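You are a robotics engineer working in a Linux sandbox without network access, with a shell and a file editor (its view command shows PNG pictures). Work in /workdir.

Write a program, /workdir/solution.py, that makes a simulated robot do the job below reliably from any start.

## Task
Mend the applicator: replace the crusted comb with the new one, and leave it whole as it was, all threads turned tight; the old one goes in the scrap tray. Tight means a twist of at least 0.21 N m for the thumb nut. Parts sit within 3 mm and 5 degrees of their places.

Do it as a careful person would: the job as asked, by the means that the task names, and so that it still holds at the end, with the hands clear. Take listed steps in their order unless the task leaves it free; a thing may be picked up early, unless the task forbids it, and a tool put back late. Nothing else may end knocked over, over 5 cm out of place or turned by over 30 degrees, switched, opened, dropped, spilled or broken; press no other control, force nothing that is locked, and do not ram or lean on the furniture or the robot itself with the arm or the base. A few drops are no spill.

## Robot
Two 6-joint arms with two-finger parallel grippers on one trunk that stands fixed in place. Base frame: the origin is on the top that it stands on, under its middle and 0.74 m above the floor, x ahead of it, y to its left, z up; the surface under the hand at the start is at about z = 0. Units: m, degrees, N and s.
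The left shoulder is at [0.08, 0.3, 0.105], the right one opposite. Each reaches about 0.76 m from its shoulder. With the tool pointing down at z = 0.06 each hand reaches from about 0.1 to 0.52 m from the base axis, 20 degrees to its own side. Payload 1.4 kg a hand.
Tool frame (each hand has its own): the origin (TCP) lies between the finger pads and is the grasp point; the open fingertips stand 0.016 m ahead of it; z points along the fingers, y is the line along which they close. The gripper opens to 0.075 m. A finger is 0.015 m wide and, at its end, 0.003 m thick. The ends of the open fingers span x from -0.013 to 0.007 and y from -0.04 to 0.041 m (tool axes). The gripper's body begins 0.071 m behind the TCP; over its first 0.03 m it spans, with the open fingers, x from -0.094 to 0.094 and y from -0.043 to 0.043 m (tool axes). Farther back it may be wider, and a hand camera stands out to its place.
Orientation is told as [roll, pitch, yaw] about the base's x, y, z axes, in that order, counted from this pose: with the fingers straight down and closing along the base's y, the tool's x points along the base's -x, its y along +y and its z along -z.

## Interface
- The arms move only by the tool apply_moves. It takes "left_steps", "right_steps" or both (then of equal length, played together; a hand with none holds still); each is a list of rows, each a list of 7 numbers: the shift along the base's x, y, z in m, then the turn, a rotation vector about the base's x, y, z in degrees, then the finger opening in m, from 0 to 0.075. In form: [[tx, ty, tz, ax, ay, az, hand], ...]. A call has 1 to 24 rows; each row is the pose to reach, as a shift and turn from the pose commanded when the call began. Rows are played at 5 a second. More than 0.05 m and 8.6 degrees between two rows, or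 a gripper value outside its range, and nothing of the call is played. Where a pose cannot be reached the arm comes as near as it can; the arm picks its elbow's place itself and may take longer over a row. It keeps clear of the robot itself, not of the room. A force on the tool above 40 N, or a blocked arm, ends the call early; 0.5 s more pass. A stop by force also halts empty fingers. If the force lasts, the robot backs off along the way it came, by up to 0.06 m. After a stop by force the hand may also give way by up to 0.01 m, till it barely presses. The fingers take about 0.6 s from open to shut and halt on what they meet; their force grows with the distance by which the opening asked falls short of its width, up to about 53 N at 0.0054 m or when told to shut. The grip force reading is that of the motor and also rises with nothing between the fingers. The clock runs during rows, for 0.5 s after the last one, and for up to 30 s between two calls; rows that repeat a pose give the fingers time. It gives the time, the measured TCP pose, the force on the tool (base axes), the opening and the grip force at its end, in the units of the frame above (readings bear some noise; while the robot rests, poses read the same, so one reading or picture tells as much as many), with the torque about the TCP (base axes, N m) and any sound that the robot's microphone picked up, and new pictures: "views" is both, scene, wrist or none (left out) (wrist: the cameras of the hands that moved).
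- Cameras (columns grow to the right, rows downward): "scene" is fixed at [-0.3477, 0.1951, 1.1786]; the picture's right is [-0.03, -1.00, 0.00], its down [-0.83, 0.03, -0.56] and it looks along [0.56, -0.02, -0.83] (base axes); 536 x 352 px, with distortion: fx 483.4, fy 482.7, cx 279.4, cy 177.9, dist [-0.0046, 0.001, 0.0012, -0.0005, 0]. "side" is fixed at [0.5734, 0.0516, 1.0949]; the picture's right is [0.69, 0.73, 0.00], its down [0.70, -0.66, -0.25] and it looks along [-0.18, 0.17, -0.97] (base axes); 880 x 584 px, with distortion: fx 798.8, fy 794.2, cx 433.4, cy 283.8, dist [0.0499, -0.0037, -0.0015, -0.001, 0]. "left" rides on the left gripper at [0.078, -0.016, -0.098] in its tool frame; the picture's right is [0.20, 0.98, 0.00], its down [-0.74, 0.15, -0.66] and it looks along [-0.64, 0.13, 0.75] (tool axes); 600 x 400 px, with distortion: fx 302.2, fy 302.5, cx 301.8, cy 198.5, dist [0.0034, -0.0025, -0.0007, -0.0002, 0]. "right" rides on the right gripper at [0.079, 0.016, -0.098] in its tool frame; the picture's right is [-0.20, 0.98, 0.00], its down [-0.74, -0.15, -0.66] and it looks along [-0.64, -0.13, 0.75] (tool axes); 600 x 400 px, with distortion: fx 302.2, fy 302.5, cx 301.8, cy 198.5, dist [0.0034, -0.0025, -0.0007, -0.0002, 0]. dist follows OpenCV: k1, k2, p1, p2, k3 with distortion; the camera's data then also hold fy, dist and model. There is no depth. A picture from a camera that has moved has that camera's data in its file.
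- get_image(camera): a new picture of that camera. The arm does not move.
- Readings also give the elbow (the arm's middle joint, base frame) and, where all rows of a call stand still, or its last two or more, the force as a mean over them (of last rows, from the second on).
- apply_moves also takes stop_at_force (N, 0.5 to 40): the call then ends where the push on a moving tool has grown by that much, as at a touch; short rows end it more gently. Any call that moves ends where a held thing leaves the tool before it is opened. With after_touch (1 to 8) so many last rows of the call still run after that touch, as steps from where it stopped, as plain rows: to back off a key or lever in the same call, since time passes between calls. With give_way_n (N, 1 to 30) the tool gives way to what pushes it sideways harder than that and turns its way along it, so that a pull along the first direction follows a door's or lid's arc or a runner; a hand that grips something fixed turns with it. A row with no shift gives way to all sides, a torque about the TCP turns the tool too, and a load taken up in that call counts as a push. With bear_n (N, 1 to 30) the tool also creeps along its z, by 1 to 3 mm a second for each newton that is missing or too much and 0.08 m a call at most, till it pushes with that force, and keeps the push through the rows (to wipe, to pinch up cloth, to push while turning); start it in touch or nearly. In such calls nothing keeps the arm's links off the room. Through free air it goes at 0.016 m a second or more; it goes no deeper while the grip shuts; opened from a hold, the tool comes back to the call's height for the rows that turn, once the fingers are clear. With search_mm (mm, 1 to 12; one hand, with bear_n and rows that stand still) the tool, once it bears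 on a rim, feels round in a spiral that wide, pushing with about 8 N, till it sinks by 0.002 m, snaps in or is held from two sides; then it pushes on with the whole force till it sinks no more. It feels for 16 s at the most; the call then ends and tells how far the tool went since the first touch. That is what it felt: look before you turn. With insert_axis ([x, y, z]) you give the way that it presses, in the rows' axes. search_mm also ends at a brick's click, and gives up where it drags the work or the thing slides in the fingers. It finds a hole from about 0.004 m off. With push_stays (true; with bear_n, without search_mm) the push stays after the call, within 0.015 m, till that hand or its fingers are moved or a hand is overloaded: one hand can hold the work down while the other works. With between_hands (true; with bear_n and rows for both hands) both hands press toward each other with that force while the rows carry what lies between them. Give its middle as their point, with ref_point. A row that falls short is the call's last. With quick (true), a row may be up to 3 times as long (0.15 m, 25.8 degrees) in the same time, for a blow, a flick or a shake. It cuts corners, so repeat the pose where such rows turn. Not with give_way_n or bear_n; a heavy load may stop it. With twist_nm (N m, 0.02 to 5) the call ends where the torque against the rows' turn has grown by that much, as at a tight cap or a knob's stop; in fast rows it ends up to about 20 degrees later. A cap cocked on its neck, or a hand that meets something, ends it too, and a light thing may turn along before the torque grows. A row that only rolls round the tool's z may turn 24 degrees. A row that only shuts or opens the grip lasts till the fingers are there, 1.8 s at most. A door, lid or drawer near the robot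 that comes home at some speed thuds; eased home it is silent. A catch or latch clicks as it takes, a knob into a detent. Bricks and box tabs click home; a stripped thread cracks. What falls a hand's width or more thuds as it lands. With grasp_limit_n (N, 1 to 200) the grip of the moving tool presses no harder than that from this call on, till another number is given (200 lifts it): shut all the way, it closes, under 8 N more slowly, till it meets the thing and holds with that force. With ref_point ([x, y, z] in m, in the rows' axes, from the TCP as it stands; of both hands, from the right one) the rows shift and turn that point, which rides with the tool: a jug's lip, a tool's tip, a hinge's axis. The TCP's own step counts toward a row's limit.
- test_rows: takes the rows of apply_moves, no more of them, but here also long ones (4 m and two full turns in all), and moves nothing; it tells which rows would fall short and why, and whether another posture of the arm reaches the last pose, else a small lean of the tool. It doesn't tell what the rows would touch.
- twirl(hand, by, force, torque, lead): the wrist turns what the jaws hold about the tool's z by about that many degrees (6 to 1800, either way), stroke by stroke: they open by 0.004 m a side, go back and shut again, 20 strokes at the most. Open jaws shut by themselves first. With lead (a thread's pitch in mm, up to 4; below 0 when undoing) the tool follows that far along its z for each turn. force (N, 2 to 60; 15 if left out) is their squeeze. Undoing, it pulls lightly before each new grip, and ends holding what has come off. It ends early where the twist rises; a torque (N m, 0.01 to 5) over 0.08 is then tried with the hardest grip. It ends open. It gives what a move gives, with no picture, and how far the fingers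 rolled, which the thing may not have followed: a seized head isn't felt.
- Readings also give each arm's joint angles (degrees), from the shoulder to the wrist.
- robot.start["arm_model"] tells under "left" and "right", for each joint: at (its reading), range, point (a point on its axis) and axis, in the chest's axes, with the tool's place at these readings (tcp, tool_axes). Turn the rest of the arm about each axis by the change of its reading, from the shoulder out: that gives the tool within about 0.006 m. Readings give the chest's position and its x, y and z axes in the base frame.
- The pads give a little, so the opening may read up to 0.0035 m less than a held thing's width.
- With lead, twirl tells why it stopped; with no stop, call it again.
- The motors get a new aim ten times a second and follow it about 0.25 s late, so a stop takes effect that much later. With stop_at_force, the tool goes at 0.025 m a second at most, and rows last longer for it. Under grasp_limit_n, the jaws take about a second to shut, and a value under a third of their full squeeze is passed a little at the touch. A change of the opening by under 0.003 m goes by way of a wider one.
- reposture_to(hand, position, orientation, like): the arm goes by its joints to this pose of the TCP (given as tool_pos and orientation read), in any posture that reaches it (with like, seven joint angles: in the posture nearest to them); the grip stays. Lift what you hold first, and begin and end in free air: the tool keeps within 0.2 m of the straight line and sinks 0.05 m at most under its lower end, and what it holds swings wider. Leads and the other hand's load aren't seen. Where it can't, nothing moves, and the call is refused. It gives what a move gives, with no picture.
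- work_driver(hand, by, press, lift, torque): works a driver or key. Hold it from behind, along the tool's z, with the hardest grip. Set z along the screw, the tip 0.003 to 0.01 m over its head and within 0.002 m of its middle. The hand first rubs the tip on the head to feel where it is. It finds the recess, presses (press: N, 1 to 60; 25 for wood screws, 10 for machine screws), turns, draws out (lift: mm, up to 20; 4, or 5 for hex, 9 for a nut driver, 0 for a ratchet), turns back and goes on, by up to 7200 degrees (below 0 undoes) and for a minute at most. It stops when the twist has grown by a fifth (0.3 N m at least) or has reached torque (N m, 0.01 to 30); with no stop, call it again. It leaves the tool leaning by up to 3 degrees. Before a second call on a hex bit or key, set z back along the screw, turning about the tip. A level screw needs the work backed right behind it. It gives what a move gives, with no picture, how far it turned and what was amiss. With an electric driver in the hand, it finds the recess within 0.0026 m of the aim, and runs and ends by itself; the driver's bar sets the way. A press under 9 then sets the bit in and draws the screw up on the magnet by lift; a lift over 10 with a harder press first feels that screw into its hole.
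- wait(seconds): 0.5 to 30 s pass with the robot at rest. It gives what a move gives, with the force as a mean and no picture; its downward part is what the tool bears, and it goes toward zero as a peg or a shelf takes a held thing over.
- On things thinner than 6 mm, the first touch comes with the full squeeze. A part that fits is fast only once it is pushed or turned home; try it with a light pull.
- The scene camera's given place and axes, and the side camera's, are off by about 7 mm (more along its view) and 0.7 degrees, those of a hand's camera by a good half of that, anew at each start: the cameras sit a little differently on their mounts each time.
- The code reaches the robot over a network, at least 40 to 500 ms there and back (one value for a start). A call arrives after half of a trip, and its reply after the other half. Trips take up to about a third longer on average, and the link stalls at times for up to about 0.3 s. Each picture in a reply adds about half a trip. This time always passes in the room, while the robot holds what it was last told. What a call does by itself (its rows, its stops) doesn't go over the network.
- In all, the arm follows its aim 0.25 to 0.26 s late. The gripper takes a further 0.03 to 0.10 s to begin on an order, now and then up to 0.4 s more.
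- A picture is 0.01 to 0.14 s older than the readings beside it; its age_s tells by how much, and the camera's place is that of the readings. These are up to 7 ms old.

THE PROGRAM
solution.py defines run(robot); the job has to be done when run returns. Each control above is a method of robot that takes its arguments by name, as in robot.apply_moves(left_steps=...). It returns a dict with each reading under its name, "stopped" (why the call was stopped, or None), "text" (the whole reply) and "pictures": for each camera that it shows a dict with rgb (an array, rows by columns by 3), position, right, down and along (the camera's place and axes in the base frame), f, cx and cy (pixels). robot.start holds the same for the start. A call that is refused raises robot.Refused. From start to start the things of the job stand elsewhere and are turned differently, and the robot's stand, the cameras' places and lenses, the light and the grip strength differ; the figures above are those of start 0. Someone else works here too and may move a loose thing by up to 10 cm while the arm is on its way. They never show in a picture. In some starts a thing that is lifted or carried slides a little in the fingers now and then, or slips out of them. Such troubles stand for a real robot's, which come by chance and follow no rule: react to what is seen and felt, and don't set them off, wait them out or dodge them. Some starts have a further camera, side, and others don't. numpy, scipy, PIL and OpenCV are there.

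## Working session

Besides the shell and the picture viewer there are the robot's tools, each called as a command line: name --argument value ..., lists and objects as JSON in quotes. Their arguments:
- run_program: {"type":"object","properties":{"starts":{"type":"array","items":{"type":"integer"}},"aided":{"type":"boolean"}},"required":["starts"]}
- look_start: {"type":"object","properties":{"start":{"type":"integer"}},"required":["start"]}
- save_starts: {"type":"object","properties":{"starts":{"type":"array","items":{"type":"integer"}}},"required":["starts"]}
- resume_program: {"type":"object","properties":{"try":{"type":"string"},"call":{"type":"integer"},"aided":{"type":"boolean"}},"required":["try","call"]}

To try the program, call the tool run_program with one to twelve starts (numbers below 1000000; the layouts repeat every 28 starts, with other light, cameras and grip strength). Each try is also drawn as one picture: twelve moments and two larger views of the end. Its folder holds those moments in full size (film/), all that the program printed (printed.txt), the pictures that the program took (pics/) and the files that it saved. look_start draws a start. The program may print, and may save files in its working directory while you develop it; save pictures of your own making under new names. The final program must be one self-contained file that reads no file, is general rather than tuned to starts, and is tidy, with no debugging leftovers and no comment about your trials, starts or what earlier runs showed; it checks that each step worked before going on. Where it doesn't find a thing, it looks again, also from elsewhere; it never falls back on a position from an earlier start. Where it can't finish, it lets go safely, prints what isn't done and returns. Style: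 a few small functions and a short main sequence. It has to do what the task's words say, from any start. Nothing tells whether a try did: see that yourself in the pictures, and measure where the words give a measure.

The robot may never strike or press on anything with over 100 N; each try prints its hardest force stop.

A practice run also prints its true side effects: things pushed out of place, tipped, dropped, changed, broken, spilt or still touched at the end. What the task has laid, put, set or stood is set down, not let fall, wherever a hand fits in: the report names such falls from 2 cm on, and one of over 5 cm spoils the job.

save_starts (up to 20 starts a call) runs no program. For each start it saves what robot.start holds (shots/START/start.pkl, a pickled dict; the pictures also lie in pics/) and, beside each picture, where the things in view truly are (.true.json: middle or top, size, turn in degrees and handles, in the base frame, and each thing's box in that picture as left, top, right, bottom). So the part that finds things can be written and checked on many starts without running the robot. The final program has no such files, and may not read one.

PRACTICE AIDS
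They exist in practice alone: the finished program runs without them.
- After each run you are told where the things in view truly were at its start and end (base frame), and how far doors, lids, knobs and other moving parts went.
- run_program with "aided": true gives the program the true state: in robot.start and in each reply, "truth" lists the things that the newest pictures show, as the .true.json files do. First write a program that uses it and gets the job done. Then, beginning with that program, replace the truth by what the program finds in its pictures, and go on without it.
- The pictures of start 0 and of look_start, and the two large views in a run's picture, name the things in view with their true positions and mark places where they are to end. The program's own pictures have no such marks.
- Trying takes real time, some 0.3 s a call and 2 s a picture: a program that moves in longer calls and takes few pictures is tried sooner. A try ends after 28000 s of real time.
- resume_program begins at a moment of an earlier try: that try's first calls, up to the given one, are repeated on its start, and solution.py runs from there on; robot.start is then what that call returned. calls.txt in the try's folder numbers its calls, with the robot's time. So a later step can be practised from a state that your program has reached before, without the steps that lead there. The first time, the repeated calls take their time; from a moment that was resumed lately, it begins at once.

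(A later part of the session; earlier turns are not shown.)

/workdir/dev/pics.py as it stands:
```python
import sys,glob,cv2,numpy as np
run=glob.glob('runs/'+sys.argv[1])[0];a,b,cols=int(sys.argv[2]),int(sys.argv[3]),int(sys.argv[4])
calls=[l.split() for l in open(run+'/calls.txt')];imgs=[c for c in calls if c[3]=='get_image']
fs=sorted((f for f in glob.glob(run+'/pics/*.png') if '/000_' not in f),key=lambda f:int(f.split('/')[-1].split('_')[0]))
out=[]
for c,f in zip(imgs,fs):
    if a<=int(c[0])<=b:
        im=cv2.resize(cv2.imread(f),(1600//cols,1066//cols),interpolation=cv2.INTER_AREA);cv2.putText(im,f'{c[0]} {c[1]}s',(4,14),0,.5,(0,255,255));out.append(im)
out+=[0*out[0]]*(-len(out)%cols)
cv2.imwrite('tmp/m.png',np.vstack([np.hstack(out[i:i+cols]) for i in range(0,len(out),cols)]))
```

```bash
cd /workdir; cat dev/calls.py; python dev/calls.py 054 | cut -c1-400; wc -c runs/054_*/printed.txt | tail -1; cmp solution.py pure_054.py && echo same; python - <<'E'
import glob,cv2,numpy as np
out=[]
for r in sorted(glob.glob('runs/054_*')):
    im=cv2.imread(sorted(glob.glob(r+'/film/*.png'))[-1]);h,w=im.shape[:2]
    im=cv2.resize(im[:int(.85*h),int(.1*w):int(.8*w)],(400,310),interpolation=cv2.INTER_AREA);cv2.putText(im,r[-3:],(4,16),0,.6,(0,255,255));out.append(im)
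cv2.imwrite('tmp/m.png',np.vstack([np.hstack(out[:5]),np.hstack(out[5:])]))
E
```

```text
import sys,glob,itertools
for f in sorted(glob.glob(f'runs/{sys.argv[1]}*/calls.txt')):
    L=[l.split()[3] if len(l.split())>3 else '?' for l in open(f)]
    s=''.join({'apply_moves':'m','get_image':'.','test_rows':''}.get(x,'?') for x in L)
    print(f[5:17],' '.join(str(len(list(g))) if k=='m' else ''.join(g) for k,g in itertools.groupby(s)).replace(' . ',' '))
054_start305 1 ... 1 1 1 1 2 3 5 4 3 1 4 1 36 2 3 2 2 1 36 3 3 1 1 2 3 3 3 2 1 1 3 3 3 1 .. 1 2 2 4 1 2 3 1 3 .. 2 2 1 3 2 2 3 1 3 .. 1 2 1 3 1 2 3 1 3 1 1 80 1 .. 1 2 1 3 1 2 3 1 3 1 1 76 2 .. 3
054_start306 1 ... 2 2 1 2 1 2 3 2 3 2 2 1 36 2 3 2 2 1 36 2 3 1 2 1 4 3 3 1 1 1 3 3 3 1 .. 2 2 1 3 1 3 3 1 3 .. 2 2 1 3 2 2 3 1 3 .. 1 2 1 3 1 2 3 1 4 2 1 79 2 .. 1 3 1 3 1 3 3 1 4 2 1 77 2 .. 3
054_start307 1 ... 1 1 1 1 1 1 36 2 3 2 1 2 36 2 3 1 2 1 3 2 3 1 2 1 3 3 3 1 .. 1 1 2 3 1 3 3 1 3 .. 1 2 1 3 1 3 3 1 3 .. 1 2 2 3 1 2 3 1 3 1 1 82 1 .. 1 2 2 3 1 2 3 1 3 1 1 80 1 .. 3
054_start308 1 ... 1 1 1 1 1 1 36 2 3 2 1 1 36 2 3 1 2 1 3 2 3 2 1 2 8 3 3 1 .. 1 2 1 3 1 2 3 1 3 .. 1 2 1 3 1 3 3 1 3 .. 1 3 1 3 1 1 3 1 3 1 1 83 1 .. 1 2 1 3 1 2 3 1 3 3 1 90 1 .. 3
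054_start309 1 ... 1 1 1 1 1 1 36 2 3 2 1 2 36 2 3 1 2 1 3 2 3 1 2 2 3 3 3 1 .. 1 3 2 3 1 2 3 1 3 .. 1 1 4 3 1 3 3 1 3 .. 1 3 1 3 1 3 3 1 3 1 2 83 1 .. 1 2 1 3 1 3 3 1 3 2 1 77 1 .. 3
054_start310 1 ... 1 1 1 2 1 2 3 2 3 2 1 1 36 2 3 2 3 2 37 2 3 1 2 2 3 3 3 1 3 1 4 2 3 1 .. 1 1 2 3 1 4 3 1 3 1 3 1 3 1 3 .. 1 4 2 3 1 2 3 1 3 .. 1 4 2 3 1 3 3 1 3 2 1 79 1 .. 1 3 2 5 1 2 3 1 3 2 1 76 1 .. 3
054_start311 1 ... 1 1 1 1 1 1 36 2 3 2 2 1 36 2 3 1 2 1 3 2 3 1 2 2 3 5 2 1 1 1 2 2 3 2 3 1 .. 1 1 1 3 2 3 2 3 2 4 2 2 3 1 3 1 3 .. 1 3 1 3 1 3 3 1 3 .. 1 2 1 3 1 1 3 1 3 1 1 78 1 .. 1 2 1 3 1 1 3 1 3 2 1 81 1 .. 3
054_start312 1 ... 1 1 1 1 2 2 36 2 3 2 1 1 36 2 3 1 2 1 3 2 3 2 1 2 4 5 3 1 .. 1 3 1 3 1 2 3 1 3 .. 1 2 2 3 1 3 3 1 3 .. 1 3 1 5 1 2 3 1 3 2 2 83 1 .. 1 2 2 4 1 1 3 1 3 2 1 76 1 .. 3
054_start313 1 ... 1 1 1 2 1 1 3 2 3 2 1 1 36 2 3 2 1 2 36 2 3 1 1 2 3 2 3 2 1 1 4 3 3 1 .. 1 2 1 4 1 3 3 1 3 .. 1 2 1 3 1 2 3 1 3 .. 1 2 2 3 1 3 3 1 3 1 2 77 1 .. 1 2 1 3 1 4 3 1 3 2 2 76 1 .. 3
054_start314 1 ... 1 1 1 1 1 2 36 2 3 2 2 2 37 3 3 1 3 1 3 2 3 1 1 1 4 3 3 1 .. 1 3 2 3 1 2 3 1 3 .. 1 2 1 3 1 3 3 1 3 .. 1 2 2 3 1 1 3 1 3 2 1 80 1 .. 1 3 1 3 1 2 3 1 3 3 1 82 1 .. 3
0 total
same
```

View /workdir/tmp/m.png

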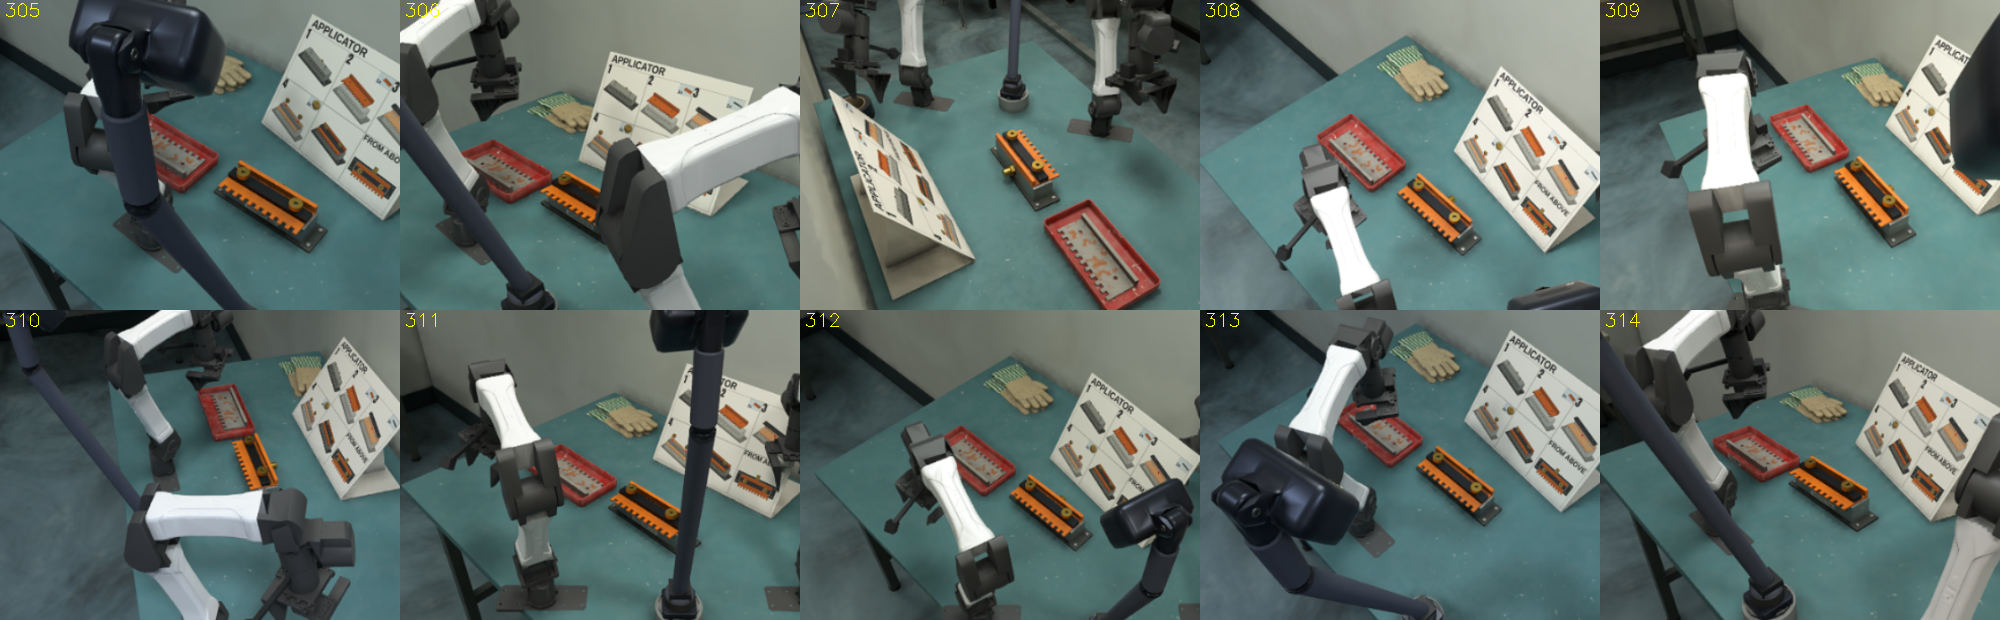

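```bash
cd /workdir; python dev/pics.py 054_start311 138 245 6
```

```text
(no output)
```

View /workdir/tmp/m.png

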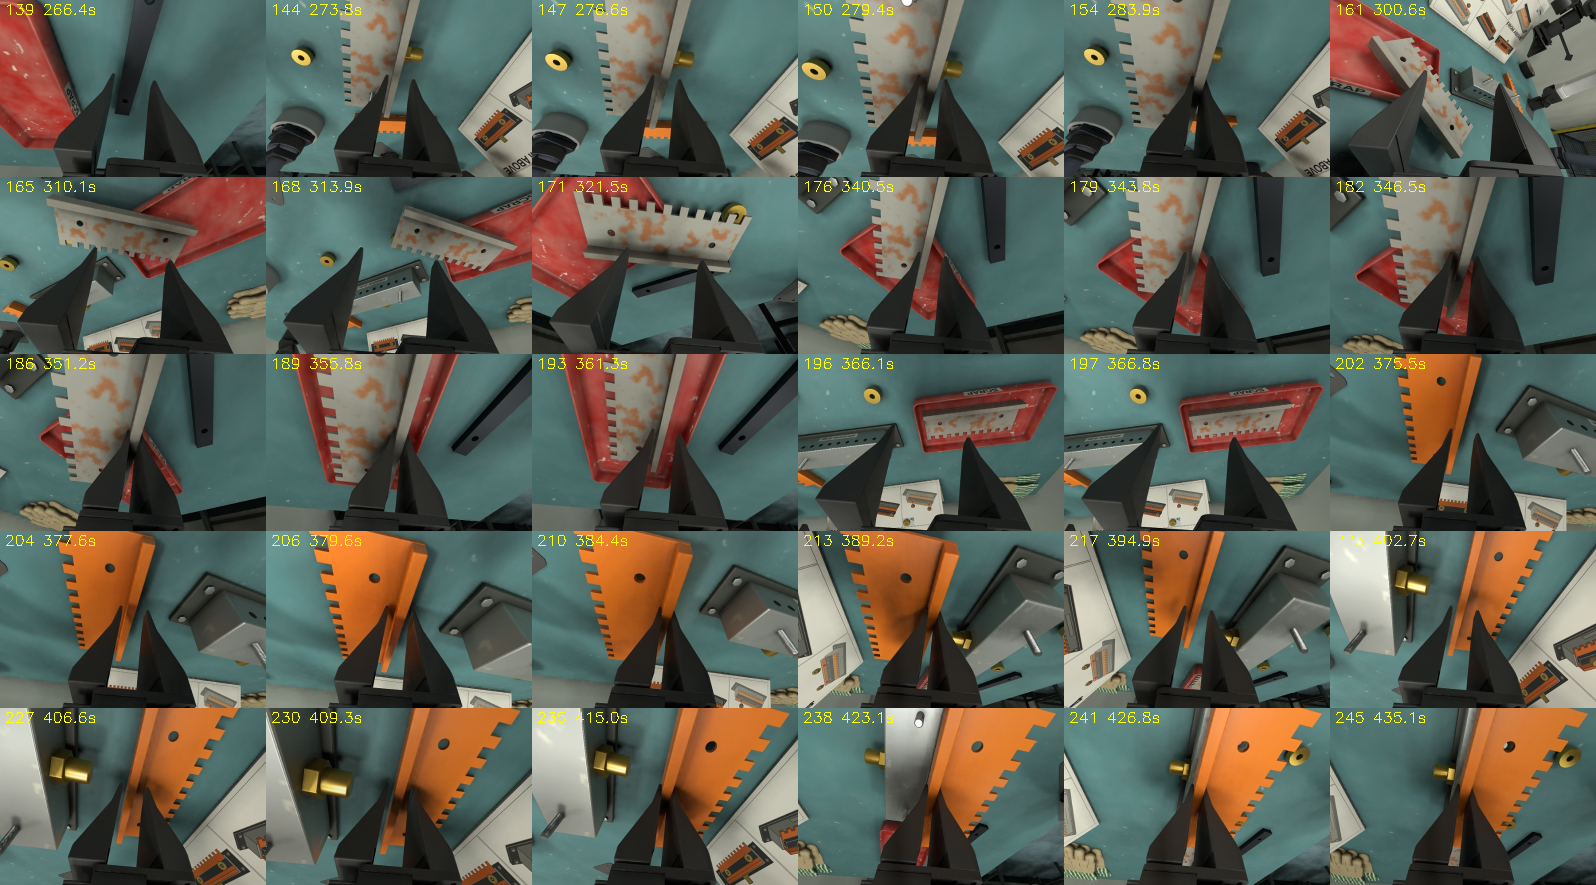

